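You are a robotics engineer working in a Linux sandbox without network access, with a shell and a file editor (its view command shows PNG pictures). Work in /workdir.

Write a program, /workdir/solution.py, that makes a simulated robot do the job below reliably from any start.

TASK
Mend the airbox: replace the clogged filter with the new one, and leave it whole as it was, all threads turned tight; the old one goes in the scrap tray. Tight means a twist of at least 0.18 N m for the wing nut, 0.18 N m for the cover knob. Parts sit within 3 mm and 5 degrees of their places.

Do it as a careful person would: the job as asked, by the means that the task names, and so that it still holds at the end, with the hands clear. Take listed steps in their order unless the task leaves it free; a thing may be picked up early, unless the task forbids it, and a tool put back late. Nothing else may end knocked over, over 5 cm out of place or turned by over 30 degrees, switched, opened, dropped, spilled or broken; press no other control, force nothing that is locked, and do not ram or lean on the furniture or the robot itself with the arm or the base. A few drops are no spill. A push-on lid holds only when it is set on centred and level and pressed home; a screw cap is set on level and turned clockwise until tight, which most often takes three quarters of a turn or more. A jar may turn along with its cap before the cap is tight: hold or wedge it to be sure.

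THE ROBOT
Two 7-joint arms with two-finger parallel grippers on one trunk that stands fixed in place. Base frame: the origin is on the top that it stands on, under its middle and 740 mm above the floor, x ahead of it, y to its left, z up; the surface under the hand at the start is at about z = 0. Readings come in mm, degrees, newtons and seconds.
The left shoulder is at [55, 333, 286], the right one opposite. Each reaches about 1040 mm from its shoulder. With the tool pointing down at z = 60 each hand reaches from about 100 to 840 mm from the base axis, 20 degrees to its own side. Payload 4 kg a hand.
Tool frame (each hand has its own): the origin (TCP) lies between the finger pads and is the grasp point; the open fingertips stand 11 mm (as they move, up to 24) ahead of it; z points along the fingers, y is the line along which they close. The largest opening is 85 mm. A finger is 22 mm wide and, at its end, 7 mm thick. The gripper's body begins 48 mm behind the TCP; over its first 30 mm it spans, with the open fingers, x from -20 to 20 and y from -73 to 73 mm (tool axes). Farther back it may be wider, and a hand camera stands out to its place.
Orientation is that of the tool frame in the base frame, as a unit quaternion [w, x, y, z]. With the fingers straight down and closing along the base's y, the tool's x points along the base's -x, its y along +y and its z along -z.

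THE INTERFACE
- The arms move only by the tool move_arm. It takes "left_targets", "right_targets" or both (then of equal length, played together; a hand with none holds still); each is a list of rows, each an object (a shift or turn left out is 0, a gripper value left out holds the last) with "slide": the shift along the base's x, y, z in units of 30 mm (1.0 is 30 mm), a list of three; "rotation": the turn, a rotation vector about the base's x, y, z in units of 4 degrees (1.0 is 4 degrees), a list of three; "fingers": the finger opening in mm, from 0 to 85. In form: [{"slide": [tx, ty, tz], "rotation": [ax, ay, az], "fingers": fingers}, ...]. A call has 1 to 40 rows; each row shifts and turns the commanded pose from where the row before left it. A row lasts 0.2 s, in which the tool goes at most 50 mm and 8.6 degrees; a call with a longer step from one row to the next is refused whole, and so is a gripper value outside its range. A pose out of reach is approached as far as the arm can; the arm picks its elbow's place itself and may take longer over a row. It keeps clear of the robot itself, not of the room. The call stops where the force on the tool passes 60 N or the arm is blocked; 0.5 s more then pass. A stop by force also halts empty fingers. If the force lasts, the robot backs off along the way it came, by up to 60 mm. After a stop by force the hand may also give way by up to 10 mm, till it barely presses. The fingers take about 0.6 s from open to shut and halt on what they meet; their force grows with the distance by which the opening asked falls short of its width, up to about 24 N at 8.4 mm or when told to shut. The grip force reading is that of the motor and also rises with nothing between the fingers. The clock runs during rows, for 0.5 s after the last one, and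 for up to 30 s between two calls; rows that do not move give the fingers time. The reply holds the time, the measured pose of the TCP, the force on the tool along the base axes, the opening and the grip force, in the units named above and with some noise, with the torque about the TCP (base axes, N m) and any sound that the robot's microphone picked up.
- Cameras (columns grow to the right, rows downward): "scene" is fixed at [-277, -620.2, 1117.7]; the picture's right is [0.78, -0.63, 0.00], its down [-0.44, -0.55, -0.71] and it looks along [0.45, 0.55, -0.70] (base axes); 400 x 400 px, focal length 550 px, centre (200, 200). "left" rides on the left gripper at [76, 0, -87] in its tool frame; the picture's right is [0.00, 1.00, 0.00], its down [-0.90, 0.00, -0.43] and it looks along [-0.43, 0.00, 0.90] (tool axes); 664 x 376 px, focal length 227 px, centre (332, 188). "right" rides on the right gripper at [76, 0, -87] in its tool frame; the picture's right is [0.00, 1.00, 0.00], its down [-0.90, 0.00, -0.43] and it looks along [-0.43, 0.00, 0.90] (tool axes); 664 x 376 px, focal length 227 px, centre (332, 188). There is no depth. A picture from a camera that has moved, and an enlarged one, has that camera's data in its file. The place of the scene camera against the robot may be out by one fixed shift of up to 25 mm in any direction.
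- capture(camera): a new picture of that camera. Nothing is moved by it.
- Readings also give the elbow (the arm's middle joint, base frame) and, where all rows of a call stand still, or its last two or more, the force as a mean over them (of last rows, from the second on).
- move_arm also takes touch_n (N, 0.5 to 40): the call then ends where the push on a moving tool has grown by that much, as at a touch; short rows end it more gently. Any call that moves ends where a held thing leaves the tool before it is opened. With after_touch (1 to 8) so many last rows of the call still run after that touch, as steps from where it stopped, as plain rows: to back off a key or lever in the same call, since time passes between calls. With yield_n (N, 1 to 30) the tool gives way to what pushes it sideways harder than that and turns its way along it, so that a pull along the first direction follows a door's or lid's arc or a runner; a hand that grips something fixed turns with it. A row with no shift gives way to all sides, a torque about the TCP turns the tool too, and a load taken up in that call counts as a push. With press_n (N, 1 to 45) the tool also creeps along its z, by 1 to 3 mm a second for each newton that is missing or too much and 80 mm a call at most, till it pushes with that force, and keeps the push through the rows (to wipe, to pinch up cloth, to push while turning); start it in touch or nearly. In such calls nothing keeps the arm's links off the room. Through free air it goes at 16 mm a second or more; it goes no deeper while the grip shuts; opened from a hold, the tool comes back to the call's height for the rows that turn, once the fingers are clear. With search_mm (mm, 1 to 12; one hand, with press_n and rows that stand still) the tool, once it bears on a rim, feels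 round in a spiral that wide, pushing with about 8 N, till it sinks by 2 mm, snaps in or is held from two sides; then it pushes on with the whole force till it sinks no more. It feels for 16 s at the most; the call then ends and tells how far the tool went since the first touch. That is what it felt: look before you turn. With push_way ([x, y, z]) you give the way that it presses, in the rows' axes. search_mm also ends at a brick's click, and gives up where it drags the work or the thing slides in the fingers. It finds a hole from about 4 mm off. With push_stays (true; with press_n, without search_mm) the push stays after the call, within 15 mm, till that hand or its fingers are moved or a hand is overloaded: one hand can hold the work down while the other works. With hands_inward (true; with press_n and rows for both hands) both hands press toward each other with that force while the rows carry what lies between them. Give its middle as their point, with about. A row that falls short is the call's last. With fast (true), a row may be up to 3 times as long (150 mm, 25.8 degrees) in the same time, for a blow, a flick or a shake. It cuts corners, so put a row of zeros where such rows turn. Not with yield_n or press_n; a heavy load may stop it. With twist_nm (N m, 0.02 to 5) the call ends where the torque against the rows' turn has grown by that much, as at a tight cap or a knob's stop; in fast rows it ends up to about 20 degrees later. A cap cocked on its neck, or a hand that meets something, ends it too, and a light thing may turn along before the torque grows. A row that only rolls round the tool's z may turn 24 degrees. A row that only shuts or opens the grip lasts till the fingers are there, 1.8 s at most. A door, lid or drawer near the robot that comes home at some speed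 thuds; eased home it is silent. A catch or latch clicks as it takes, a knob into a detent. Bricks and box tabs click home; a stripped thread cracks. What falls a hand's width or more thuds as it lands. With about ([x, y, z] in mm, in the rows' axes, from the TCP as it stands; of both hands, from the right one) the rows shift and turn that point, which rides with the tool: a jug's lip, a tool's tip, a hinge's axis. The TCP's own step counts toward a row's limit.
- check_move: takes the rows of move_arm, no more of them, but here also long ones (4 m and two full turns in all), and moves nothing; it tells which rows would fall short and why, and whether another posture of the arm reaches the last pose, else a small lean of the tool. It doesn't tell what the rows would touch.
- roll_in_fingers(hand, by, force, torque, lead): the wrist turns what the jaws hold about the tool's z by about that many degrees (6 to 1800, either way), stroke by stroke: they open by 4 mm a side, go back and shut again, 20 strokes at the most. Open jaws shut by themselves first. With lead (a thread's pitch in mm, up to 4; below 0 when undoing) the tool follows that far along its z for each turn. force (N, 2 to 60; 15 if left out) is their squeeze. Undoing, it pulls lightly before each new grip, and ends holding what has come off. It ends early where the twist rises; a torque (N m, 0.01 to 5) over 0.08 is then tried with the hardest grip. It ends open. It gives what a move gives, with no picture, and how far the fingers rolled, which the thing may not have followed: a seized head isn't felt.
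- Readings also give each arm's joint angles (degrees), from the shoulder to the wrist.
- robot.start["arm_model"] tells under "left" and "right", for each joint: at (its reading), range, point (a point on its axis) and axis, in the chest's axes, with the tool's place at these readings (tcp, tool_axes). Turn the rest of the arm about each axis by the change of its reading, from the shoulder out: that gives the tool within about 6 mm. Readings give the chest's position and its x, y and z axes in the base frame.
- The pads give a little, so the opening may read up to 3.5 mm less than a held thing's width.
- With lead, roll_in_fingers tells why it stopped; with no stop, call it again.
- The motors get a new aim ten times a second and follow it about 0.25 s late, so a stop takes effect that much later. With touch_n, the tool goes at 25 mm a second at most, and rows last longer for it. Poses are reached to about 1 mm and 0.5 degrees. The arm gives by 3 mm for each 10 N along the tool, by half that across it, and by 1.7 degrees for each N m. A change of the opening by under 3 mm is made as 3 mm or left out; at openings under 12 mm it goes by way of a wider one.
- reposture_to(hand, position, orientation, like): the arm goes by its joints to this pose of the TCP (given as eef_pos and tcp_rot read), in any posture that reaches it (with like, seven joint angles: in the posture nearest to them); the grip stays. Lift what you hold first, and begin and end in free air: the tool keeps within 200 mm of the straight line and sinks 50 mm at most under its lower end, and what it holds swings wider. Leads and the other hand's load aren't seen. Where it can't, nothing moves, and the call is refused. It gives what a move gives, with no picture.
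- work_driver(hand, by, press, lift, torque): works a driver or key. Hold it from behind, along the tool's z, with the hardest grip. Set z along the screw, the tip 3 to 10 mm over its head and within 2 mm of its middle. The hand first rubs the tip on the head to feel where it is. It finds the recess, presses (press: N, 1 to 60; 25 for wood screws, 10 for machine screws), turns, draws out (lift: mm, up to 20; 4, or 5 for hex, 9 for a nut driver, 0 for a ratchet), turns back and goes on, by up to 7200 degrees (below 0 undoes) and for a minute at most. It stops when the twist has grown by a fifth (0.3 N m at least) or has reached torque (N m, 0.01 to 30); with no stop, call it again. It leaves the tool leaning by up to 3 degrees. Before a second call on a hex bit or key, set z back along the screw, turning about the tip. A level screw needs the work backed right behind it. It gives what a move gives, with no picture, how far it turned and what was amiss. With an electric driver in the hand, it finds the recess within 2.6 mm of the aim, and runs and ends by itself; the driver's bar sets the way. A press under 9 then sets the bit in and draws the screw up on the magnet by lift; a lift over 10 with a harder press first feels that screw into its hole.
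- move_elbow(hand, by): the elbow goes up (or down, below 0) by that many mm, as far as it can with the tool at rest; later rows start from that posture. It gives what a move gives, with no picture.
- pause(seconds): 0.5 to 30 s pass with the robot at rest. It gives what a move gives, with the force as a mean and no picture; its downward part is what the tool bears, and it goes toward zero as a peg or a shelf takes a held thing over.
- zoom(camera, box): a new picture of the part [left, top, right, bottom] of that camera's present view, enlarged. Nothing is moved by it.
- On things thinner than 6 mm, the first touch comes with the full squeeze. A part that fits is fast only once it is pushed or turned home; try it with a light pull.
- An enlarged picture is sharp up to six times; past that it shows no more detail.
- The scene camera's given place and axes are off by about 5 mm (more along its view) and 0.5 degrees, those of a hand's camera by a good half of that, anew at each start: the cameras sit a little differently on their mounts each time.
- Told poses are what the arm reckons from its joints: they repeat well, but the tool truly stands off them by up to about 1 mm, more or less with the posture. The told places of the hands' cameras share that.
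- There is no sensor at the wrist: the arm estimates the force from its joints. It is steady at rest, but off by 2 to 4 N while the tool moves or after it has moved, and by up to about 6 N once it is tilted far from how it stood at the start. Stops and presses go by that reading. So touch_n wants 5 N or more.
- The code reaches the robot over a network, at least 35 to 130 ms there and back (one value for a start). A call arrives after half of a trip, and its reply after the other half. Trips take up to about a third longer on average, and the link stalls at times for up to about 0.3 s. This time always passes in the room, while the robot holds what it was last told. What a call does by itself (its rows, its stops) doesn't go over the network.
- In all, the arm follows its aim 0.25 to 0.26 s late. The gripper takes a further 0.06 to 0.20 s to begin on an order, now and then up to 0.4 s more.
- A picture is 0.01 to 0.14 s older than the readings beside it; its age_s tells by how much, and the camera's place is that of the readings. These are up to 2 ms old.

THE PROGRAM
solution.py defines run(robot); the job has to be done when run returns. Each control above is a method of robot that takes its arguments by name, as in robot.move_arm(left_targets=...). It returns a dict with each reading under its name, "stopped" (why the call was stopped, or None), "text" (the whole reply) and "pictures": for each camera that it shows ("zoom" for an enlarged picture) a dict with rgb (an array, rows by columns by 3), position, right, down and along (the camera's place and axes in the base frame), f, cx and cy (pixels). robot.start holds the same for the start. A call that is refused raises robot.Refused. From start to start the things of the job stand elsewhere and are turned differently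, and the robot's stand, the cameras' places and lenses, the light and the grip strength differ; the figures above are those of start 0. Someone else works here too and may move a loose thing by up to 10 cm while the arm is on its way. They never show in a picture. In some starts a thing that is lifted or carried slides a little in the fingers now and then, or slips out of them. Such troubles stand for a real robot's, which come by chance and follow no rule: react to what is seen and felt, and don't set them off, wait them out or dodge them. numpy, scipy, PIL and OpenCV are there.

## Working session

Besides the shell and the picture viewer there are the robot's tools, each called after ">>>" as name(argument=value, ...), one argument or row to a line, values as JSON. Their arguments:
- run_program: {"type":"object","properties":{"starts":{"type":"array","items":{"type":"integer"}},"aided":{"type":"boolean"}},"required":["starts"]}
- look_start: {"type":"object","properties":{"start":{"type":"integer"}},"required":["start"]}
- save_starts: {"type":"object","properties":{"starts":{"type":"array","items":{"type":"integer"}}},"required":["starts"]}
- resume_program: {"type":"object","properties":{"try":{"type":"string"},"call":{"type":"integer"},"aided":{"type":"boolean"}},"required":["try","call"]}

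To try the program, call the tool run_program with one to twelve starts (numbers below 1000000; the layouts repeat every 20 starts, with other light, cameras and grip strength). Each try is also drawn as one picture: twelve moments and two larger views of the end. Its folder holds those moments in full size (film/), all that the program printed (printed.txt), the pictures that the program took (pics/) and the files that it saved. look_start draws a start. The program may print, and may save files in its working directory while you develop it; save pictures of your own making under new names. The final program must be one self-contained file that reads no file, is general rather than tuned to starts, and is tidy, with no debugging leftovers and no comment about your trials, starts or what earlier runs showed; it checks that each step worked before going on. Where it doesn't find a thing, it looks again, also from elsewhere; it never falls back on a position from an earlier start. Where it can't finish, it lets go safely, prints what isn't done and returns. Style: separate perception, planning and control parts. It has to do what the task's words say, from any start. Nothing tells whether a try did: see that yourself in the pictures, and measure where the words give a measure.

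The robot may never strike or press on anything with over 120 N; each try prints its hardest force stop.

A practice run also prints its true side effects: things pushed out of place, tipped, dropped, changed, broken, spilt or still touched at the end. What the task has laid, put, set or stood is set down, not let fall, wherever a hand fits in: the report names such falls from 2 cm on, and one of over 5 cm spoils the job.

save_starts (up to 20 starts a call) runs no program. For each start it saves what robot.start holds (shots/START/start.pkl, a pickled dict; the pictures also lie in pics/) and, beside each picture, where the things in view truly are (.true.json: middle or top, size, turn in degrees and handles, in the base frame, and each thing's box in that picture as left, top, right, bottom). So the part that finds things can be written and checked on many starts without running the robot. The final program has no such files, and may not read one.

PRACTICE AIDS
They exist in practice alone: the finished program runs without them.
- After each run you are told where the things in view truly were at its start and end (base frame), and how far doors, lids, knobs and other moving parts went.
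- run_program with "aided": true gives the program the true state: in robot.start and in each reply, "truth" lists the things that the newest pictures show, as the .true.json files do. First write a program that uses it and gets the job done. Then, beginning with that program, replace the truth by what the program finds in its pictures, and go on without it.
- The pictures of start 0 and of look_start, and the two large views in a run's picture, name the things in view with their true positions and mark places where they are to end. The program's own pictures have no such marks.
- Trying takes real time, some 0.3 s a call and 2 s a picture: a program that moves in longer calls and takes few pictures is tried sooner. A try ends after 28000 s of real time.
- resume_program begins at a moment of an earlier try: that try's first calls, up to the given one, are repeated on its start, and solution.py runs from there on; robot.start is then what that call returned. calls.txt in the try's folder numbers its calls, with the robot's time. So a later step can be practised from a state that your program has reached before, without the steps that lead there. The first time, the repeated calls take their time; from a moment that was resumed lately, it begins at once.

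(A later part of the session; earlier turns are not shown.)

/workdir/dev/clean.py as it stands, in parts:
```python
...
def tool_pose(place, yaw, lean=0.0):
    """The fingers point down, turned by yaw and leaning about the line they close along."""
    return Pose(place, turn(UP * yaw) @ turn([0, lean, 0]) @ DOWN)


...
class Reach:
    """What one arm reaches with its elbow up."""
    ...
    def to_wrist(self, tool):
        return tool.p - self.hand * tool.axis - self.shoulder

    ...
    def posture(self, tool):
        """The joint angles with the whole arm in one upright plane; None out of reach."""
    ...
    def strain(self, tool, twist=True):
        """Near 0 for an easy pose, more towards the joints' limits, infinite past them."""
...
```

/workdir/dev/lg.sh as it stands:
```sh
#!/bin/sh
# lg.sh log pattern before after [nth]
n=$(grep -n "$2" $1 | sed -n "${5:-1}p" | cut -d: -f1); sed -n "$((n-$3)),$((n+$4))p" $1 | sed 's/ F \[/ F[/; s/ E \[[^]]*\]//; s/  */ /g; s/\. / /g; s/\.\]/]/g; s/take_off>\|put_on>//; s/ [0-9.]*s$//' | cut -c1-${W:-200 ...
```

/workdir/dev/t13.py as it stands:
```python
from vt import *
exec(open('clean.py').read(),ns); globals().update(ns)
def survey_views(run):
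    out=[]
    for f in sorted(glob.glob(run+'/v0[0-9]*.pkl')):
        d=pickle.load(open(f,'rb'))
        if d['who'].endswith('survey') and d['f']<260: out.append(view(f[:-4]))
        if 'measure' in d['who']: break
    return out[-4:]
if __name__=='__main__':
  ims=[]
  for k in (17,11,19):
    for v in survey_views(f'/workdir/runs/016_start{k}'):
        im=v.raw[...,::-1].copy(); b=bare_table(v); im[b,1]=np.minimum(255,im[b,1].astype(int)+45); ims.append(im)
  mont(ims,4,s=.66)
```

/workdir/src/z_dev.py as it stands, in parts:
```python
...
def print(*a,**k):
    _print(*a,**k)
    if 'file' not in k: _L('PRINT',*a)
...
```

```bash
cd /workdir/runs; grep "unscrew>roll\|unscrew>regrip>roll\|tighten>roll\|tighten>regrip>roll" 018_start24/log.txt | sed 's/ F \[/ F[/; s/  */ /g; s/\. / /g; s/\.\]/]/g; s/take_off>\|put_on>//; s/ [0-9.]*s$//' | cut -c1-200 | awk 'NR<5 || (NR>20 && NR<50)'; grep -h "hardest\|force stop" 018_start*/*.txt | head; ls 018_start24; grep -c . 018_start24/calls.txt; sed -n 420,426p 018_start24/calls.txt | cut -c1-200
```

```text
#31 t55 r take_from_stud>unscrew>regrip>roll 3 [200.7 150.6 178.8] yaw 162 w 54.5 F[ 2.8 -0.8 -1.3] Mz 0.01 J [ 70 33 -5 86 3 61 -94] E [ 141 -118 640] 
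#35 t62 r take_from_stud>unscrew>roll 9 [200.3 150 153.8] yaw -18 w 34.5 F[-1.5 -1.9 0.5] Mz 0.16 J [ 37 58 -76 87 57 80 44] E [ 348 -123 513] 
#38 t68 r take_from_stud>unscrew>regrip>roll 9 [200.4 150.4 153.4] yaw 163 w 53.9 F[ 2.8 -0.7 0.5] Mz -0.04 J [104 42 53 90 -36 66 -61] E [ -2 -51 595] 
#41 t74 r take_from_stud>unscrew>roll 9 [199.5 150.3 155.3] yaw -17 w 34.5 F[ 0.4 -5 -1.2] Mz -0.01 J [ 37 58 -77 87 57 80 45] E [ 348 -123 512] 
#98 t166 r take_from_stud>unscrew>regrip>roll 9 [199.4 150.7 161.4] yaw 168 w 53.9 F[ 1.1 -0.5 0.7] Mz 0.1 J [108 44 60 90 -41 70 -52] E [-22 -43 583] 
#101 t171 r take_from_stud>unscrew>roll 9 [199.8 150.2 160.4] yaw -11 w 34.5 F[-0.7 -1 -0.4] Mz -0.22 J [ 38 54 -71 87 52 77 54] E [ 330 -128 538] 
#106 t177 r take_from_stud>unscrew>regrip>roll 9 [199.4 150.8 161 ] yaw 169 w 53.9 F[ 3.2 -0.9 -0.8] Mz -0.01 J [108 44 60 90 -40 70 -52] E [-22 -44 583] 
#109 t182 r take_from_stud>unscrew>roll 9 [200.4 150.4 162.1] yaw -11 w 34.5 F[ 0.6 -2.5 -1.1] Mz 0.19 J [ 38 54 -71 87 52 77 55] E [ 331 -130 538] 
#147 t233 r take_from_stud>unscrew>regrip>roll 13 [200.1 151 166.4] yaw 90 w 46.4 F[ 1.7 -1.2 -0.7] Mz 0.02 J [ 109 46 64 89 -43 73 -129] E [-31 -38 574] 
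#151 t240 r take_from_stud>unscrew>roll 9 [199.9 149.7 124.6] yaw -90 w 14.5 F[ 0.9 -5.3 0 ] Mz -0.01 J [ 39 57 -69 90 55 73 -26] E [ 339 -119 520] 
#154 t244 r take_from_stud>unscrew>regrip>roll 2 [199.4 151.4 124.7] yaw -113 w 46.1 F[2.4 0.4 1.3] Mz 0.08 J [ 41 52 -61 89 48 68 -45] E [ 313 -118 547] 
#157 t251 r take_from_stud>unscrew>roll 9 [199.9 149.8 124.2] yaw 67 w 15.1 F[ 2.6 -3.9 -4.6] Mz 0.07 J [ 37 72 -91 89 72 91 122] E [ 387 -102 422] 
#160 t257 r take_from_stud>unscrew>regrip>roll 10 [199.7 150.9 125 ] yaw -113 w 45.5 F[ 1.4 -0.6 -0.9] Mz -0.06 J [ 98 41 41 92 -30 59 18] E [ 27 -52 600] 
#163 t262 r take_from_stud>unscrew>roll 9 [199.5 149.5 125.8] yaw 67 w 14.8 F[-2.6 -4.4 0.7] Mz 0.09 J [ 37 67 -84 89 66 85 124] E [ 375 -110 458] 
#166 t268 r take_from_stud>unscrew>regrip>roll 9 [199.3 150.9 125.3] yaw -112 w 46.4 F[ 2.8 -0.7 -1.3] Mz 0.0 J [ 98 41 40 92 -30 59 19] E [ 28 -53 601] 
#169 t273 r take_from_stud>unscrew>roll 9 [199.6 149.8 127 ] yaw 68 w 14.8 F[-0.2 -5.2 -0.4] Mz -0.08 J [ 36 67 -84 89 66 85 125] E [ 375 -111 458] 
#172 t279 r take_from_stud>unscrew>regrip>roll 10 [199.1 151.2 127.4] yaw -113 w 46.4 F[ 2.4 -1.1 0.1] Mz 0.0 J [103 44 50 92 -37 62 24] E [ 1 -41 587] 
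#175 t284 r take_from_stud>unscrew>roll 9 [199.5 149.6 127.6] yaw 68 w 14.8 F[-1.3 -5.6 -0.1] Mz 0.2 J [ 37 61 -77 89 61 79 128] E [ 357 -116 493] 
#178 t290 r take_from_stud>unscrew>regrip>roll 9 [199.7 151.4 127.5] yaw -112 w 46.4 F[ 2.4 -0.2 -0.6] Mz -0.03 J [103 44 50 92 -37 62 25] E [ 3 -42 587] 
#181 t295 r take_from_stud>unscrew>roll 9 [199.7 149.2 128.2] yaw 69 w 14.8 F[-0.5 -4.6 -1 ] Mz -0.12 J [ 37 62 -77 89 61 79 128] E [ 358 -117 492] 
#184 t301 r take_from_stud>unscrew>regrip>roll 10 [199.7 150.9 128.3] yaw -112 w 46.4 F[ 2.1 -0.9 -2.4] Mz 0.11 J [107 47 59 92 -43 66 30] E [-22 -29 568] 
#187 t306 r take_from_stud>unscrew>roll 9 [199.7 149.6 127.6] yaw 68 w 14.8 F[-2.7 -1.9 1.5] Mz 0.09 J [ 39 57 -69 89 54 74 132] E [ 337 -119 522] 
#190 t311 r take_from_stud>unscrew>regrip>roll 9 [199.9 150.6 129.1] yaw -112 w 45.5 F[2.6 0.3 0.5] Mz 0.11 J [107 47 59 92 -44 66 31] E [-23 -30 569] 
#193 t316 r take_from_stud>unscrew>roll 9 [199.8 150 128.8] yaw 69 w 14.8 F[-2.3 -3.6 -0.7] Mz -0.01 J [ 39 57 -69 89 54 74 133] E [ 338 -120 522] 
#196 t322 r take_from_stud>unscrew>regrip>roll 9 [200 150.5 129.2] yaw -111 w 46.4 F[ 2.6 0.4 -0.6] Mz 0.0 J [107 47 58 92 -43 66 31] E [-22 -30 569] 
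#199 t327 r take_from_stud>unscrew>roll 9 [199.6 149.9 130.2] yaw 69 w 14.8 F[-1.8 -2 2.1] Mz -0.14 J [ 38 57 -70 89 54 74 134] E [ 338 -121 522] 
#202 t332 r take_from_stud>unscrew>regrip>roll 9 [199.8 150.5 129.7] yaw -111 w 46.4 F[ 3.7 0.7 -0.4] Mz -0.11 J [107 47 58 92 -43 66 31] E [-22 -30 570] 
#205 t337 r take_from_stud>unscrew>roll 9 [199.6 149.8 130.9] yaw 70 w 14.8 F[-2.4 -2.3 -0.3] Mz -0.07 J [ 39 57 -70 89 54 74 134] E [ 338 -121 523] 
#210 t344 r take_from_stud>unscrew>regrip>roll 9 [199.2 150.9 131.3] yaw -111 w 46.4 F[ 1.8 -0.6 -0.4] Mz -0.01 J [107 47 58 92 -43 66 31] E [-22 -31 571] 
#213 t349 r take_from_stud>unscrew>roll 9 [199.8 150 130.7] yaw 70 w 14.8 F[-3.3 -3.6 -1.3] Mz -0.02 J [ 39 57 -70 89 54 74 134] E [ 338 -121 523] 
#218 t356 r take_from_stud>unscrew>regrip>roll 10 [199.6 150.4 130.9] yaw -111 w 46.4 F[ 2.1 -0.9 -0.5] Mz 0.06 J [108 47 60 92 -44 67 32] E [-26 -29 567] 
#221 t361 r take_from_stud>unscrew>roll 9 [199.7 149.8 131.7] yaw 70 w 14.8 F[-1.7 -3.3 0.1] Mz -0.04 J [ 39 56 -68 89 53 73 134] E [ 334 -121 528] 
#226 t368 r take_from_stud>unscrew>regrip>roll 9 [199.2 150.5 132.3] yaw -110 w 46.4 F[ 2.6 0 -0.9] Mz 0.09 J [107 47 60 92 -44 67 32] E [-25 -29 567] 
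calls.txt
film
film.png
heights.npy
log.txt
n025.pkl
n029.pkl
n047.pkl
n050.pkl
n052.pkl
n054.pkl
n058.pkl
n065.pkl
n068.pkl
n070.pkl
n076.pkl
n082.pkl
n099.pkl
n122.pkl
n174.pkl
n177.pkl
n179.pkl
n185.pkl
pics
printed.txt
r002.pkl
r003.pkl
r007.pkl
r008.pkl
r009.pkl
r010.pkl
r011.pkl
r012.pkl
r013.pkl
r014.pkl
r015.pkl
r016.pkl
r017.pkl
r018.pkl
r019.pkl
r020.pkl
r021.pkl
r022.pkl
r023.pkl
r024.pkl
r026.pkl
r027.pkl
r028.pkl
r030.pkl
r031.pkl
r032.pkl
r033.pkl
r034.pkl
r035.pkl
r036.pkl
r037.pkl
r038.pkl
r039.pkl
r040.pkl
r041.pkl
r042.pkl
r043.pkl
r044.pkl
r046.pkl
r048.pkl
r049.pkl
r051.pkl
r053.pkl
r055.pkl
r056.pkl
r057.pkl
r059.pkl
r060.pkl
r061.pkl
r062.pkl
r063.pkl
r064.pkl
r066.pkl
r067.pkl
r069.pkl
r071.pkl
r072.pkl
r073.pkl
r074.pkl
r075.pkl
r077.pkl
r078.pkl
r079.pkl
r080.pkl
r081.pkl
r083.pkl
r084.pkl
r085.pkl
r086.pkl
r088.pkl
r089.pkl
r090.pkl
r091.pkl
r092.pkl
r093.pkl
r094.pkl
r095.pkl
r096.pkl
r097.pkl
r098.pkl
r101.pkl
r102.pkl
r103.pkl
r104.pkl
r105.pkl
r106.pkl
r107.pkl
r108.pkl
r109.pkl
r110.pkl
r111.pkl
r112.pkl
r113.pkl
r114.pkl
r115.pkl
r116.pkl
r117.pkl
r118.pkl
r119.pkl
r120.pkl
r121.pkl
r123.pkl
r124.pkl
r126.pkl
r127.pkl
r128.pkl
r129.pkl
r130.pkl
r131.pkl
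r132.pkl
r133.pkl
r134.pkl
r135.pkl
r136.pkl
r138.pkl
r139.pkl
r140.pkl
r141.pkl
r142.pkl
r143.pkl
r144.pkl
r145.pkl
r146.pkl
r147.pkl
r149.pkl
r150.pkl
r151.pkl
r152.pkl
r153.pkl
r154.pkl
r155.pkl
r156.pkl
r157.pkl
r158.pkl
r159.pkl
r160.pkl
r162.pkl
r163.pkl
r164.pkl
r165.pkl
r166.pkl
r167.pkl
r168.pkl
r169.pkl
r170.pkl
r171.pkl
r172.pkl
r173.pkl
r175.pkl
r176.pkl
r178.pkl
r180.pkl
r181.pkl
r182.pkl
r183.pkl
r184.pkl
r186.pkl
r187.pkl
r188.pkl
r189.pkl
r190.pkl
r191.pkl
r192.pkl
r193.pkl
r194.pkl
r195.pkl
r196.pkl
r197.pkl
r198.pkl
r199.pkl
r200.pkl
r201.pkl
r202.pkl
solution.py
v001.pkl
v001.png
v002.pkl
v002.png
v003.pkl
v003.png
v004.pkl
v004.png
v005.pkl
v005.png
v006.pkl
v006.png
v007.pkl
v007.png
v008.pkl
v008.png
v009.pkl
v009.png
v010.pkl
v010.png
v011.pkl
v011.png
v012.pkl
v012.png
v013.pkl
v013.png
v014.pkl
v014.png
v015.pkl
v015.png
v016.pkl
v016.png
v017.pkl
v017.png
v018.pkl
v018.png
v019.pkl
v019.png
v020.pkl
v020.png
v021.pkl
v021.png
v022.pkl
v022.png
v023.pkl
v023.png
v024.pkl
v024.png
v025.pkl
v025.png
v026.pkl
v026.png
v027.pkl
v027.png
v028.pkl
v028.png
v029.pkl
v029.png
v030.pkl
v030.png
v031.pkl
v031.png
v032.pkl
v032.png
v033.pkl
v033.png
v034.pkl
v034.png
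v035.pkl
v035.png
v036.pkl
v036.png
v037.pkl
v037.png
v038.pkl
v038.png
v039.pkl
v039.png
v040.pkl
v040.png
v041.pkl
v041.png
v042.pkl
v042.png
v043.pkl
v043.png
v044.pkl
v044.png
v045.pkl
v045.png
v046.pkl
v046.png
v047.pkl
v047.png
v048.pkl
v048.png
v049.pkl
v049.png
v050.pkl
v050.png
v051.pkl
v051.png
v052.pkl
v052.png
v053.pkl
v053.png
v054.pkl
v054.png
v055.pkl
v055.png
v056.pkl
v056.png
v057.pkl
v057.png
v058.pkl
v058.png
v059.pkl
v059.png
v060.pkl
v060.png
v061.pkl
v061.png
v062.pkl
v062.png
v063.pkl
v063.png
v064.pkl
v064.png
v065.pkl
v065.png
v066.pkl
v066.png
v067.pkl
v067.png
v068.pkl
v068.png
v069.pkl
v069.png
v070.pkl
v070.png
v071.pkl
v071.png
v072.pkl
v072.png
v073.pkl
v073.png
v074.pkl
v074.png
v075.pkl
v075.png
v076.pkl
v076.png
v077.pkl
v077.png
v078.pkl
v078.png
v079.pkl
v079.png
v080.pkl
v080.png
v081.pkl
v081.png
v082.pkl
v082.png
v083.pkl
v083.png
v084.pkl
v084.png
v085.pkl
v085.png
v086.pkl
v086.png
v087.pkl
v087.png
v088.pkl
v088.png
v089.pkl
v089.png
v090.pkl
v090.png
v091.pkl
v091.png
v092.pkl
v092.png
v093.pkl
v093.png
v094.pkl
v094.png
v095.pkl
v095.png
v096.pkl
v096.png
v097.pkl
v097.png
v098.pkl
v098.png
v099.pkl
v099.png
v100.pkl
v100.png
v101.pkl
v101.png
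v102.pkl
v102.png
v103.pkl
v103.png
v104.pkl
v104.png
v105.pkl
v105.png
v106.pkl
v106.png
v107.pkl
v107.png
v108.pkl
v108.png
v109.pkl
v109.png
v110.pkl
v110.png
v111.pkl
v111.png
v112.pkl
v112.png
v113.pkl
v113.png
v114.pkl
v114.png
v115.pkl
v115.png
v116.pkl
v116.png
v117.pkl
v117.png
v118.pkl
v118.png
v119.pkl
v119.png
v120.pkl
v120.png
v121.pkl
v121.png
v122.pkl
v122.png
v123.pkl
v123.png
v124.pkl
v124.png
v125.pkl
v125.png
v126.pkl
v126.png
v127.pkl
v127.png
v128.pkl
v128.png
v129.pkl
v129.png
v130.pkl
v130.png
v131.pkl
v131.png
v132.pkl
v132.png
v133.pkl
v133.png
v134.pkl
v134.png
v135.pkl
v135.png
v136.pkl
v136.png
v137.pkl
v137.png
v138.pkl
v138.png
v139.pkl
v139.png
v140.pkl
v140.png
v141.pkl
v141.png
v142.pkl
v142.png
v143.pkl
v143.png
v144.pkl
v144.png
v145.pkl
v145.png
v146.pkl
v146.png
v147.pkl
v147.png
v148.pkl
v148.png
v149.pkl
v149.png
v150.pkl
v150.png
v151.pkl
v151.png
v152.pkl
v152.png
v153.pkl
v153.png
v154.pkl
v154.png
v155.pkl
v155.png
v156.pkl
v156.png
v157.pkl
v157.png
v158.pkl
v158.png
v159.pkl
v159.png
v160.pkl
v160.png
v161.pkl
v161.png
v162.pkl
v162.png
v163.pkl
v163.png
v164.pkl
v164.png
v165.pkl
v165.png
v166.pkl
v166.png
v167.pkl
v167.png
v168.pkl
v168.png
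v169.pkl
v169.png
v170.pkl
v170.png
v171.pkl
v171.png
v172.pkl
v172.png
v173.pkl
v173.png
v174.pkl
v174.png
v175.pkl
v175.png
v176.pkl
v176.png
v177.pkl
v177.png
v178.pkl
v178.png
v179.pkl
v179.png
v180.pkl
v180.png
v181.pkl
v181.png
v182.pkl
v182.png
v183.pkl
v183.png
v184.pkl
v184.png
v185.pkl
v185.png
v186.pkl
v186.png
v187.pkl
v187.png
v188.pkl
v188.png
v189.pkl
v189.png
v190.pkl
v190.png
v191.pkl
v191.png
v192.pkl
v192.png
v193.pkl
v193.png
v194.pkl
v194.png
v195.pkl
v195.png
v196.pkl
v196.png
v197.pkl
v197.png
v198.pkl
v198.png
v199.pkl
v199.png
v200.pkl
v200.png
v201.pkl
v201.png
v202.pkl
v202.png
832
420 642.2 s move_arm
421 643.8 s move_arm
422 646.6 s move_arm
423 648.2 s move_arm
424 650.0 s move_arm
425 651.2 s move_arm
426 651.9 s move_arm
```

```bash
cd /workdir/runs; grep -h "held thing left" 01[5-8]*/log.txt | grep "unscrew\|tighten\|start_thread" | sed 's/ F \[/ F[/; s/  */ /g; s/\. / /g; s/\.\]/]/g; s/take_off>\|put_on>//; s/ [0-9.]*s$//' | cut -c1-200; for d in 01[6-8]_start*; do python3 - $d <<'E'
import sys,re,numpy as np
L=[l for l in open(sys.argv[1]+'/log.txt') if re.search('(unscrew|tighten)>(regrip>)?roll',l)]
if L:
  J=np.array([[float(x) for x in re.search(r'J \[([^\]]*)\]',l).group(1).split()] for l in L])
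  P=np.array([[float(x) for x in re.search(r'\[([^\]]*)\] yaw',l).group(1).split()] for l in L])
  print(sys.argv[1],len(L),np.median(P,0).round(),'J1',J[:,0].min(),J[:,0].max(),'J3',J[:,2].min(),J[:,2].max(),'J7',J[:,6].min(),J[:,6].max(),'dev',np.abs(P-np.median(P,0))[:,:2].max().round(1))
E
done
```

```text
#422 t647 r take_from_stud>unscrew>roll 9 [190.6 159.8 139.4] yaw -46 w 3.2 F[ 2.1 -3.9 0.3] Mz 0.04 J [ 47 45 -49 88 37 62 29] E [ 269 -119 585] stopped in row 8 (right hand): the held thing left the
016_start10 75 [150.  50. 130.] J1 30.0 127.0 J3 -104.0 80.0 J7 -120.0 128.0 dev 1.7
016_start11 50 [250. 150. 144.] J1 33.0 106.0 J3 -85.0 74.0 J7 -119.0 130.0 dev 1.2
016_start12 50 [250. 151. 144.] J1 33.0 105.0 J3 -84.0 75.0 J7 -119.0 142.0 dev 1.7
016_start13 74 [250. 150. 130.] J1 33.0 105.0 J3 -93.0 72.0 J7 -120.0 137.0 dev 1.5
016_start14 50 [200.   0. 143.] J1 16.0 122.0 J3 -97.0 87.0 J7 -105.0 117.0 dev 1.0
016_start15 50 [200.  50. 144.] J1 23.0 118.0 J3 -97.0 79.0 J7 -114.0 122.0 dev 0.9
016_start16 50 [150.   0. 143.] J1 23.0 131.0 J3 -102.0 89.0 J7 -112.0 107.0 dev 1.2
016_start17 50 [283. 212. 144.] J1 40.0 98.0 J3 -74.0 79.0 J7 -99.0 128.0 dev 1.1
016_start18 50 [150.  50. 144.] J1 29.0 127.0 J3 -98.0 80.0 J7 -119.0 105.0 dev 1.0
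016_start19 50 [200. 100. 143.] J1 30.0 114.0 J3 -92.0 71.0 J7 -122.0 128.0 dev 0.9
016_start8 50 [200. -50. 144.] J1 8.0 123.0 J3 -106.0 92.0 J7 -120.0 102.0 dev 1.2
016_start9 77 [200.   0. 130.] J1 17.0 122.0 J3 -104.0 88.0 J7 -104.0 135.0 dev 1.3
017_start13 235 [250. 151. 153.] J1 32.0 106.0 J3 -86.0 75.0 J7 -118.0 136.0 dev 3.7
017_start17 92 [283. 212. 142.] J1 39.0 98.0 J3 -79.0 79.0 J7 -100.0 124.0 dev 1.5
017_start18 94 [150.  50. 143.] J1 29.0 127.0 J3 -101.0 81.0 J7 -119.0 104.0 dev 1.0
017_start9 50 [200.   0. 143.] J1 17.0 122.0 J3 -98.0 88.0 J7 -105.0 138.0 dev 1.2
018_start20 50 [250. 150. 143.] J1 32.0 105.0 J3 -85.0 74.0 J7 -119.0 131.0 dev 1.5
018_start21 93 [150.  50. 133.] J1 29.0 127.0 J3 -100.0 80.0 J7 -119.0 108.0 dev 1.3
018_start22 50 [200. -50. 143.] J1 9.0 124.0 J3 -95.0 93.0 J7 -120.0 112.0 dev 1.3
018_start23 24 [200. 100. 159.] J1 31.0 113.0 J3 -81.0 70.0 J7 -92.0 55.0 dev 1.0
018_start24 101 [200. 150. 133.] J1 36.0 109.0 J3 -94.0 65.0 J7 -129.0 134.0 dev 9.6
018_start26 97 [283. 211. 133.] J1 39.0 98.0 J3 -78.0 79.0 J7 -99.0 128.0 dev 1.0
```

```bash
cd /workdir/dev; cat slips.py | head -30; for r in 012 013 014 015 016 017; do python3 slips.py $r 2>/dev/null | cut -c1-170; done | head -50
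```

```text
import sys,glob,re
for run in sorted(sum([glob.glob(f'/workdir/runs/{a}_start*') for a in sys.argv[1:]],[])):
    try: L=open(run+'/log.txt').read().split('\n')
    except: continue
    for i,l in enumerate(L):
        if l.startswith('PRINT') and 'slipped' in l:
            j=max(k for k in range(i) if L[k].startswith('#')); m=L[j]
            c=max(k for k in range(i) if L[k].startswith('#') and 'close>' in L[k])
            t=lambda s:int(re.search(r' t(\d+)',s).group(1)); P=lambda s:[round(float(x)) for x in re.search(r'\[([^]]*)\]',s).group(1).split()]
            nxt=[x for x in L[i:i+60] if ' T [' in x]
            T=re.search(r' T (.*) [\d.]+s',nxt[0]).group(1).replace('.0','') if nxt else ''
            print(run.split('/')[-1].replace('_start','/'),l[6:].split(':')[0][:26],'|','>'.join(m.split()[3].split('>')[-3:]),'+%ds'%(t(m)-t(L[c])),P(L[c]),'->',P(m),T)
015/3 take off the retainer | take_off>take_from_stud>rise +3s [200, 100, 115] -> [200, 100, 174] [201, 100, 92] [86, 97] -84 0
015/5 put on the cover | put_on>take_from_table>rise +1s [160, -10, 92] -> [160, -7, 109] [166, 4, 44] [0, 88] -90 0
015/6 put on the new filter | slip_on>travel>rise +3s [360, -70, 51] -> [360, -70, 134] [361, -69, 25] [0, 50] -81 0
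016/15 take off the wing nut | park>travel>move +15s [200, 50, 132] -> [320, 135, 196] [317, 130, 10] [0, 19] 166 0
016/16 put the clogged filter in  | scrap>travel>move +3s [479, -273, 50] -> [502, -217, 130] [488, -251, 25] [0, 50] 154 0
016/18 clearing the right hand | park>travel>move +12s [151, 50, 114] -> [270, 270, 270] [150, 50, 61] [36, 86] -90 0
016/19 put the clogged filter in  | scrap>travel>rise +3s [483, -168, 50] -> [483, -168, 306] [449, -155, 25] [0, 50] 143 0
017/17 put on the new filter | slip_on>travel>move +8s [247, -139, 51] -> [282, 213, 198] [226, 80, 25] [0, 50] 121 0
017/18 put on the retainer | slip_on>feel_down>rise +14s [299, -149, 29] -> [151, 50, 278] [227, 159, 8] [0, 17] -101 6
017/9 take off the wing nut | park>travel>move +13s [200, 0, 131] -> [263, -32, 172] [375, 11, 10] [0, 19] 88 0
```

```bash
cd /workdir/runs; W=330 ../dev/lg.sh 018_start21/log.txt "did not get where" 6 0;  W=330 ../dev/lg.sh 018_start20/log.txt "did not get where" 22 0 | cut -c1-190; python3 - <<'E'
import pickle
d=pickle.load(open('/workdir/shots/0/start.pkl','rb'))
print(d['arm_model']['right']['range'])
E
```

```text
#336 t476 r take_loose>park>lower_onto>feel_down>rise 1 [206 328.9 49.8] yaw 165 w 57.9 F[ 2.4 -0.1 1.5] Mz -0.12 J [ 65 68 -5 44 -21 73 -75] 
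#337 t478 r take_loose>park>lower_onto>release>fingers 3 [205.9 328.6 49.4] yaw 165 w 82.5 F[ 2.1 0.3 -0.2] Mz -0.11 J [ 65 68 -5 44 -21 73 -75] 
#338 t479 r take_loose>park>lower_onto>rise 3 [205.8 328.4 91.3] yaw 165 w 82.5 F[ 0.2 0.4 -2.1] Mz -0.09 J [ 65 65 -5 42 -21 77 -77] 
#339 t481 r take_loose>locate>inspect>travel>move 21 [203.5 326.6 105.5] yaw -161 w 82.5 F[ 1.8 0 -0.8] Mz -0.22 J [ 71 80 0 2 -16 108 -55] 
#340 t482 r take_loose>locate>inspect>travel>move 15 [203.2 325.4 107.2] yaw -158 w 82.5 F[ 1.8 -0.3 -1.7] Mz 0.02 J [ 71 80 1 1 -15 109 -53] 
#341 t483 r take_loose>locate>inspect>travel>move 15 [201.8 324.3 108.2] yaw -154 w 82.5 F[ 2.4 0.7 -1.7] Mz 0.03 J [ 72 80 2 2 -15 109 -49] 
PRINT put on the new filter: the right arm did not get where it was sent
#341 t558 r take_loose>rise 3 [313 26.8 36.6] yaw 137 w 51.5 F[-1.5 0 -3.5] Mz 0.0 J [ 17 49 -26 106 -17 35 -64] 
 v079 recognise take_loose>see_in_hand retainer met [0.65, 0.19, 0.06] [306.92 32.54 23.08] tilt 179.5 spin 86 col 1.00 T [306.0, 33.0, 18.0] [12.0, 24.0] -176.0 179
 v079 on_level take_loose>see_in_hand retainer met [0.58] [307.23 32.14 23.27] tilt 179.6 spin 86 col 1.00 T [306.0, 33.0, 18.0] [12.0, 24.0] -176.0 179
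#343 t560 r take_loose>park>travel>rise 2 [313.4 27 66 ] yaw 137 w 51.5 F[-1.9 0.6 -2.3] Mz -0.12 J [ 17 45 -26 106 -18 39 -66] 
#344 t567 r take_loose>park>travel>move 32 [386 251.4 91.1] yaw -73 w 51.5 F[-3.2 -0.4 -1.8] Mz -0.67 J [ 50 65 22 92 70 -80 -30] 
 v080 NOTICE take_loose>park>look_for_strays 0 
#346 t568 r take_loose>park>lower_onto>rise 2 [385.6 250.6 61.4] yaw -73 w 51.5 F[-3.7 0 -1.7] Mz -0.45 J [ 49 68 21 91 69 -80 -28] 
 v081 recognise take_loose>park>lower_onto>see_in_hand retainer met [0.61, 0.6, 0.43] [382.47 264.91 54.7 ] tilt 79.2 spin 160 col 0.85 T [379.0, 270.0, 56.0] [19.0, 93.0] 27.0 79
#348 t571 r take_loose>park>lower_onto>feel_down>rise 11 [385.4 251.7 31.7] yaw -73 w 51.2 F[-4.2 0.5 -0.5] Mz -0.59 J [ 48 72 20 89 68 -81 -26] stopped in row 11 (right hand): the force on 
#349 t572 r take_loose>park>lower_onto>feel_down>rise 1 [385.5 251.5 31.6] yaw -73 w 51.2 F[-5.2 0.9 2 ] Mz -0.53 J [ 48 72 20 89 68 -81 -26] 
#350 t573 r take_loose>park>lower_onto>feel_down>rise 1 [385.6 251.6 31.7] yaw -73 w 51.2 F[-4.3 0.9 0.4] Mz -0.51 J [ 48 72 20 89 68 -81 -26] 
#351 t574 r take_loose>park>lower_onto>release>fingers 3 [385.6 251.3 31.2] yaw -73 w 67.5 F[-4.4 0.5 -0.9] Mz -0.52 J [ 48 72 20 89 68 -81 -26] 
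#352 t575 r take_loose>park>lower_onto>rise 3 [385.5 250.8 73.4] yaw -73 w 67.5 F[-4.2 0.2 -2.4] Mz -0.6 J [ 48 67 20 92 70 -80 -28] 
#353 t576 r take_loose>locate>inspect>travel>rise 1 [385.8 250.9 80 ] yaw -73 w 67.5 F[-5.2 -1.2 -2.2] Mz -0.76 J [ 49 66 21 92 70 -80 -29] 
#354 t579 r take_loose>locate>inspect>travel>move 9 [382.9 266.9 137.2] yaw -73 w 72.3 F[-0.8 0.8 -0.9] Mz 0.07 J [ 77 67 59 39 128 -91 -117] 
 v082 NOTICE take_loose>locate>inspect>look_for_strays 0 
#356 t580 r take_loose>locate>inspect>travel>move 2 [382.4 267.3 78.6] yaw -73 w 72.3 F[-0.7 1.4 -1.1] Mz 0.15 J [ 78 70 58 44 126 -84 -114] 
 v083 fit_resting take_loose>locate>inspect>see_resting retainer met 0.3 [382.52 256.02 8.49] tilt 146.4 spin -83 col 1.00 T [385.0, 245.0, 6.0] [0.0, 11.0] 58.0 0
#358 t583 r take_loose>grasp>travel>rise 3 [382.6 267.2 177.3] yaw -73 w 72.3 F[ 0 0.4 -1.4] Mz 0.09 J [ 75 65 60 33 128 -96 -119] 
#359 t586 r take_loose>grasp>travel>move 28 [381.8 261.8 177.7] yaw -115 w 72.3 F[-0.9 -0.1 -2.4] Mz 0.15 J [ 63 73 60 2 121 -112 -175] 
#360 t587 r take_loose>grasp>travel>move 22 [382.7 261.1 177.2] yaw -115 w 72.3 F[-0.4 0.2 -2 ] Mz 0.26 J [ 63 73 60 3 121 -112 -175] 
#361 t587 r take_loose>grasp>travel>move 22 [383.7 260.4 177.3] yaw -115 w 72.3 F[-0.7 0.4 -1.9] Mz 0.13 J [ 63 73 60 3 121 -112 -174] 
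PRINT put on the retainer: the right arm did not get where it was sent
[[-175.0, 175.0], [-126.0, 126.0], [-175.0, 175.0], [2.0, 145.0], [-175.0, 175.0], [-117.0, 117.0], [-175.0, 175.0]]
```

```bash
cd /workdir/runs; grep -h "recognise.*scrap tray" 01[6-8]*/log.txt | sed 's/  */ /g' | cut -d' ' -f2,7- | cut -c1-130; cd ../dev; cat > t21.py <<'E'
from t13 import *
d=pickle.load(open('/workdir/shots/0/start.pkl','rb'))
r=Reach(d['arm_model']['right'],np.array(d['chest position'])); print(r.upper,r.fore,r.hand)
for p,y,l in (((206,329,50),165,0),((206,329,50),165,-15),((206,329,50),165,15),((206,329,150),-150,0),((203,326,105),-161,0),((203,326,105),-161,15),((203,326,105),-161,-15)):
    t=tool_pose(p,y,l); print(p,y,l,np.linalg.norm(r.to_wrist(t)).round(),r.posture(t) and np.round(r.posture(t)),round(r.strain(t),2))
E
python3 t21.py; grep -n "take_loose\|locate" ../runs/018_start21/log.txt | grep "^[0-9]*:#3[12][0-9]" | sed 's/ F \[.*J/ J/; s/ E \[[^]]*\]//; s/  */ /g; s/put_on>//' | cut -c1-150 | awk 'NR%2==1'
```

```text
v004 met [0.11, 0.2, 0.14] NONE T [270.0, -330.0, 15.0] [0.0, 30.0] -90.0 0 1.0s
v005 met [0.13, 0.23, 0.1] NONE T [270.0, -330.0, 15.0] [0.0, 30.0] -90.0 0 1.0s
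v006 met [0.15, 0.13, 0.19] NONE T [270.0, -330.0, 15.0] [0.0, 30.0] -90.0 0 1.0s
v007 met [0.48, 0.41, 0.3] [ 267.91 -326.88 0.39] tilt 0.0 spin 90 col 0.79 T [270.0, -330.0, 15.0] [0.0, 30.0] -90.0 0 1.1s
v053 met [0.45, 0.18, 0.19] [ 265.48 -330.91 -5.1 ] tilt 0.0 spin 90 col 0.75 T [270.0, -330.0, 15.0] [0.0, 30.0] -90.0 0 1.0s
v004 met [0.21, 0.23, 0.23] NONE T [370.0, -230.0, 15.0] [0.0, 30.0] -90.0 0 1.0s
v005 met [0.34, 0.31, 0.12] [623.98 560.97 -0.57] tilt 0.0 spin 171 col 0.67 T [370.0, -230.0, 15.0] [0.0, 30.0] -90.0 0 1.0s
v004 met [0.16, 0.14, 0.14] NONE T [370.0, -230.0, 15.0] [0.0, 30.0] -90.0 0 1.1s
v005 met [0.26, 0.31, 0.19] [578.56 297.39 -1.26] tilt 0.0 spin 83 col 0.63 T [370.0, -230.0, 15.0] [0.0, 30.0] -90.0 0 1.0s
v004 met [0.15, 0.23, 0.1] NONE T [370.0, -230.0, 15.0] [0.0, 30.0] -90.0 0 0.9s
v005 met [0.16, 0.15, 0.1] NONE T [370.0, -230.0, 15.0] [0.0, 30.0] -90.0 0 0.9s
v006 met [0.42, 0.12, 0.12] [ 374.62 -191.56 1.72] tilt 0.0 spin 90 col 0.68 T [370.0, -230.0, 15.0] [0.0, 30.0] -90.0 0 1.0s
v052 met [0.45, 0.6, 0.2] [ 369.05 -231.37 -6.51] tilt 0.0 spin 90 col 0.74 T [370.0, -230.0, 15.0] [0.0, 30.0] -90.0 0 1.1s
v053 met [0.6, 0.24, 0.15] [ 370.01 -230.54 -0.64] tilt 0.0 spin 90 col 0.33 T [370.0, -230.0, 15.0] [0.0, 30.0] -90.0 0 0.9s
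v004 met [0.33, 0.17, 0.23] [564.93 343.32 -1.78] tilt 0.0 spin 176 col 0.81 T None None -90.0 None 1.2s
v050 met [0.1, 0.09, 0.14] NONE T None None -90.0 None 0.4s
v053 met [0.06, 0.42, 0.14] NONE T None None -90.0 None 1.1s
v056 met [0.09, 0.18, 0.09] NONE T None None -90.0 None 1.2s
v059 met [0.1, 0.18, 0.13] NONE T None None -90.0 None 1.0s
v062 met [0.18, 0.11, 0.4] NONE T None None -90.0 None 1.0s
v065 met [0.11, 0.16, 0.31] NONE T None None -90.0 None 1.1s
v004 met [0.23, 0.23, 0.24] NONE T [320.0, -330.0, 15.0] [0.0, 30.0] -90.0 0 1.3s
v005 met [0.26, 0.29, 0.3] NONE T [320.0, -330.0, 15.0] [0.0, 30.0] -90.0 0 1.1s
v006 met [0.28, 0.25, 0.23] NONE T [320.0, -330.0, 15.0] [0.0, 30.0] -90.0 0 0.9s
v007 met [0.2, 0.18, 0.16] NONE T [320.0, -330.0, 15.0] [0.0, 30.0] -90.0 0 0.8s
v008 met [0.17, 0.22, 0.11] NONE T [320.0, -330.0, 15.0] [0.0, 30.0] -90.0 0 0.9s
v009 met [0.14, 0.17, 0.11] NONE T [320.0, -330.0, 15.0] [0.0, 30.0] -90.0 0 1.6s
v010 met [0.31, 0.25, 0.08] NONE T [320.0, -330.0, 15.0] [0.0, 30.0] -90.0 0 1.0s
v011 met [0.31, 0.24, 0.1] NONE T [320.0, -330.0, 15.0] [0.0, 30.0] -90.0 0 0.9s
v013 met [0.18, 0.14, 0.19] NONE T None None -90.0 None 0.9s
v014 met [0.14, 0.21, 0.11] NONE T None None -90.0 None 0.9s
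v015 met [0.21, 0.2, 0.23] NONE T None None -90.0 None 0.9s
v016 met [0.68, 0.21, 0.4] [ 316.97 -329.67 0.94] tilt 0.0 spin 89 col 0.72 T None None -90.0 None 0.9s
v060 met [0.45, 0.55, 0.21] [ 354.84 -327.5 -0.81] tilt 0.0 spin -1 col 0.86 T [320.0, -330.0, 15.0] [0.0, 30.0] -90.0 0 1.0s
v061 met [0.37, 0.39, 0.19] NONE T [320.0, -330.0, 15.0] [0.0, 30.0] -90.0 0 0.9s
v064 met [0.5, 0.28, 0.48] NONE T [320.0, -330.0, 15.0] [0.0, 30.0] -90.0 0 1.0s
v067 met [0.48, 0.27, 0.14] NONE T [320.0, -330.0, 15.0] [0.0, 30.0] -90.0 0 1.0s
v073 met [0.51, 0.15, 0.29] NONE T [320.0, -330.0, 15.0] [0.0, 30.0] -90.0 0 1.1s
v076 met [0.51, 0.33, 0.23] NONE T [320.0, -330.0, 15.0] [0.0, 30.0] -90.0 0 1.1s
v079 met [0.5, 0.3, 0.16] NONE T [320.0, -330.0, 15.0] [0.0, 30.0] -90.0 0 1.0s
v004 met [0.41, 0.07, 0.17] NONE T [270.0, -380.0, 15.0] [0.0, 30.0] -90.0 0 1.1s
v005 met [0.35, 0.1, 0.23] [558.31 -82.22 1.82] tilt 0.0 spin 107 col 0.46 T [270.0, -380.0, 15.0] [0.0, 30.0] -90.0 0 1.3s
v051 met [0.1, 0.1, 0.1] NONE T None None -90.0 None 1.0s
v054 met [0.16, 0.19, 0.07] NONE T [270.0, -380.0, 15.0] [0.0, 30.0] -90.0 0 1.0s
v061 met [0.3, 0.06, 0.17] NONE T [270.0, -380.0, 15.0] [0.0, 30.0] -90.0 0 1.0s
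v067 met [0.46, 0.24, 0.13] NONE T [270.0, -380.0, 15.0] [0.0, 30.0] -90.0 0 1.2s
v070 met [0.14, 0.33, 0.08] NONE T [270.0, -380.0, 15.0] [0.0, 30.0] -90.0 0 1.1s
v004 met [0.16, 0.34, 0.15] [494.63 95.26 -0.06] tilt 0.0 spin 29 col 0.77 T [99.0, -141.0, 15.0] [0.0, 30.0] -135.0 0 1.0s
v050 met [0.45, 0.17, 0.18] [473.74 66.12 -0.03] tilt 0.0 spin 29 col 0.35 T None None -135.0 None 1.0s
v051 met [0.18, 0.39, 0.05] NONE T [99.0, -141.0, 15.0] [0.0, 30.0] -135.0 0 1.0s
v054 met [0.13, 0.16, 0.15] NONE T [99.0, -141.0, 15.0] [0.0, 30.0] -135.0 0 1.0s
v057 met [0.15, 0.12, 0.08] NONE T [99.0, -141.0, 15.0] [0.0, 30.0] -135.0 0 1.0s
v060 met [0.15, 0.09, 0.12] NONE T [99.0, -141.0, 15.0] [0.0, 30.0] -135.0 0 1.0s
v063 met [0.16, 0.11, 0.13] NONE T [99.0, -141.0, 15.0] [0.0, 30.0] -135.0 0 1.2s
v066 met [0.14, 0.09, 0.12] NONE T [99.0, -141.0, 15.0] [0.0, 30.0] -135.0 0 1.0s
v004 met [0.17, 0.09, 0.11] NONE T None None -90.0 None 1.0s
v005 met [0.3, 0.3, 0.1] NONE T None None -90.0 None 1.0s
v006 met [0.29, 0.24, 0.21] NONE T None None -90.0 None 1.0s
v007 met [0.28, 0.29, 0.16] NONE T None None -90.0 None 1.0s
v008 met [0.2, 0.2, 0.16] NONE T None None -90.0 None 1.3s
v009 met [0.09, 0.12, 0.17] NONE T None None -90.0 None 1.1s
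v010 met [0.06, 0.05, 0.03] NONE T None None -90.0 None 1.4s
v011 met [0.3, 0.1, 0.26] NONE T None None -90.0 None 1.0s
v013 met [0.43, 0.16, 0.04] [626.44 236.76 0.4 ] tilt 0.0 spin 18 col 0.46 T None None -90.0 None 1.2s
v004 met [0.11, 0.19, 0.15] NONE T [320.0, -280.0, 15.0] [0.0, 30.0] -90.0 0 0.9s
v005 met [0.28, 0.06, 0.2] NONE T [320.0, -280.0, 15.0] [0.0, 30.0] -90.0 0 1.0s
v006 met [0.3, 0.32, 0.06] [ -35.2 -515.65 0.06] tilt 0.0 spin 59 col 0.96 T [320.0, -280.0, 15.0] [0.0, 30.0] -90.0 0 1.0s
v052 met [0.25, 0.25, 0.31] NONE T None None -90.0 None 1.0s
v055 met [0.26, 0.33, 0.26] NONE T None None -90.0 None 1.1s
v057 met [0.37, 0.25, 0.36] [ -25.75 -457.73 0.03] tilt 0.0 spin -0 col 0.67 T None None -90.0 None 1.1s
v058 met [0.13, 0.08, 0.2] NONE T [320.0, -280.0, 15.0] [0.0, 30.0] -90.0 0 1.1s
v061 met [0.19, 0.19, 0.13] NONE T None None -90.0 None 1.0s
v068 met [0.23, 0.18, 0.23] NONE T None None -90.0 None 1.1s
v004 met [0.07, 0.06, 0.22] NONE T None None -90.0 None 0.9s
v005 met [0.1, 0.08, 0.23] NONE T None None -90.0 None 1.0s
v006 met [0.14, 0.07, 0.08] NONE T None None -90.0 None 1.0s
v007 met [0.26, 0.16, 0.16] NONE T None None -90.0 None 1.0s
v008 met [0.24, 0.09, 0.14] NONE T None None -90.0 None 0.9s
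v009 met [0.28, 0.26, 0.16] NONE T None None -90.0 None 0.9s
v010 met [0.1, 0.09, 0.1] NONE T None None -90.0 None 0.9s
v011 met [0.09, 0.09, 0.1] NONE T None None -90.0 None 0.9s
v014 met [0.15, 0.12, 0.04] NONE T None None -90.0 None 0.9s
v015 met [0.08, 0.07, 0.05] NONE T None None -90.0 None 0.9s
v016 met [0.2, 0.14, 0.05] NONE T None None -90.0 None 0.9s
v017 met [0.38, 0.4, 0.45] [-39.28 577.88 -0.06] tilt 0.0 spin 16 col 0.73 T None None -90.0 None 1.1s
v004 met [0.28, 0.28, 0.15] NONE T [320.0, -380.0, 15.0] [0.0, 30.0] -90.0 0 1.1s
v005 met [0.08, 0.11, 0.13] NONE T [320.0, -380.0, 15.0] [0.0, 30.0] -90.0 0 1.1s
v006 met [0.42, 0.38, 0.19] [ 321.75 -377.39 -0.4 ] tilt 0.0 spin 90 col 0.85 T [320.0, -380.0, 15.0] [0.0, 30.0] -90.0 0 1.0s
v052 met [0.59, 0.27, 0.17] [ 318.59 -380.78 -5.85] tilt 0.0 spin 90 col 0.72 T [320.0, -380.0, 15.0] [0.0, 30.0] -90.0 0 1.0s
v053 met [0.52, 0.52, 0.19] [ 374.24 -229.85 1.33] tilt 0.0 spin 90 col 0.71 T [370.0, -230.0, 15.0] [0.0, 30.0] -90.0 0 0.3s
v053 met [0.44, 0.37, 0.63] [ 99.61 -144.25 -5.76] tilt 0.0 spin 45 col 0.75 T [99.0, -141.0, 15.0] [0.0, 30.0] -135.0 0 0.3s
v053 met [0.43, 0.43, 0.15] [ 270.14 -330.21 1.02] tilt 0.0 spin 90 col 0.69 T [270.0, -330.0, 15.0] [0.0, 30.0] -90.0 0 0.3s
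v068 met [0.23, 0.43, 0.16] [ 373.62 -230.63 -0.07] tilt 0.0 spin 90 col 0.37 T [370.0, -230.0, 15.0] [0.0, 30.0] -90.0 0 0.3s
v059 met [0.52, 0.24, 0.31] [ 268.95 -330.87 -3.56] tilt 0.0 spin 90 col 0.26 T [270.0, -330.0, 15.0] [0.0, 30.0] -90.0 0 0.3s
v056 met [0.41, 0.24, 0.24] NONE T [320.0, -430.0, 15.0] [0.0, 30.0] -90.0 0 0.4s
v065 met [0.72, 0.21, 0.25] [ 319.32 -427.45 -0.86] tilt 0.0 spin 90 col 0.32 T [320.0, -430.0, 15.0] [0.0, 30.0] -90.0 0 0.3s
v062 met [0.41, 0.3, 0.31] [ 319.82 -229.63 -0.44] tilt 0.0 spin 90 col 0.44 T [320.0, -230.0, 15.0] [0.0, 30.0] -90.0 0 0.2s
v053 met [0.58, 0.25, 0.19] [ 98.89 -145.43 -2.91] tilt 0.0 spin 45 col 0.37 T [99.0, -141.0, 15.0] [0.0, 30.0] -135.0 0 0.3s
420.85057918458426 314.4031488391934 309.50059773771034
(206, 329, 50) 165 0 682.0 [ 78.  65.   0.  44.   0.  71. -93.] 1.64
(206, 329, 50) 165 -15 682.0 [ 71.  66.   0.  44.   0.  71. -86.] 1.58
(206, 329, 50) 165 15 690.0 [  85.   67.    0.   41.    0.   75. -100.] 2.09
(206, 329, 150) -150 0 700.0 None inf
(203, 326, 105) -161 0 687.0 [ 78.  61.   0.  42.   0.  77. -59.] 1.76
(203, 326, 105) -161 15 648.0 [ 84.  56.   0.  57.   0.  62. -65.] 0.51
(203, 326, 105) -161 -15 729.0 None inf
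358:#319 t456 r locate>inspect>travel>rise 2 [ 272.9 -331.9 159.3] yaw 180 w 82.8 J [ 6. 20. 8. 121. -2. 64. 4.] 
360:#321 t461 r locate>inspect>travel>move 1 [170.8 315.4 150.1] yaw 165 w 82.8 J [ 67. 57. -5. 48. -21. 78. -80.] 
365:#325 t464 r take_loose>grasp>move 1 [171.2 316.9 87.7] yaw 165 w 82.8 J [ 67. 61. -6. 52. -21. 71. -77.] 
367:#327 t468 r take_loose>grasp>_close>close>fingers 3 [170.2 317.1 49.8] yaw 165 w 57.9 J [ 66. 64. -6. 53. -22. 67. -75.] 
```

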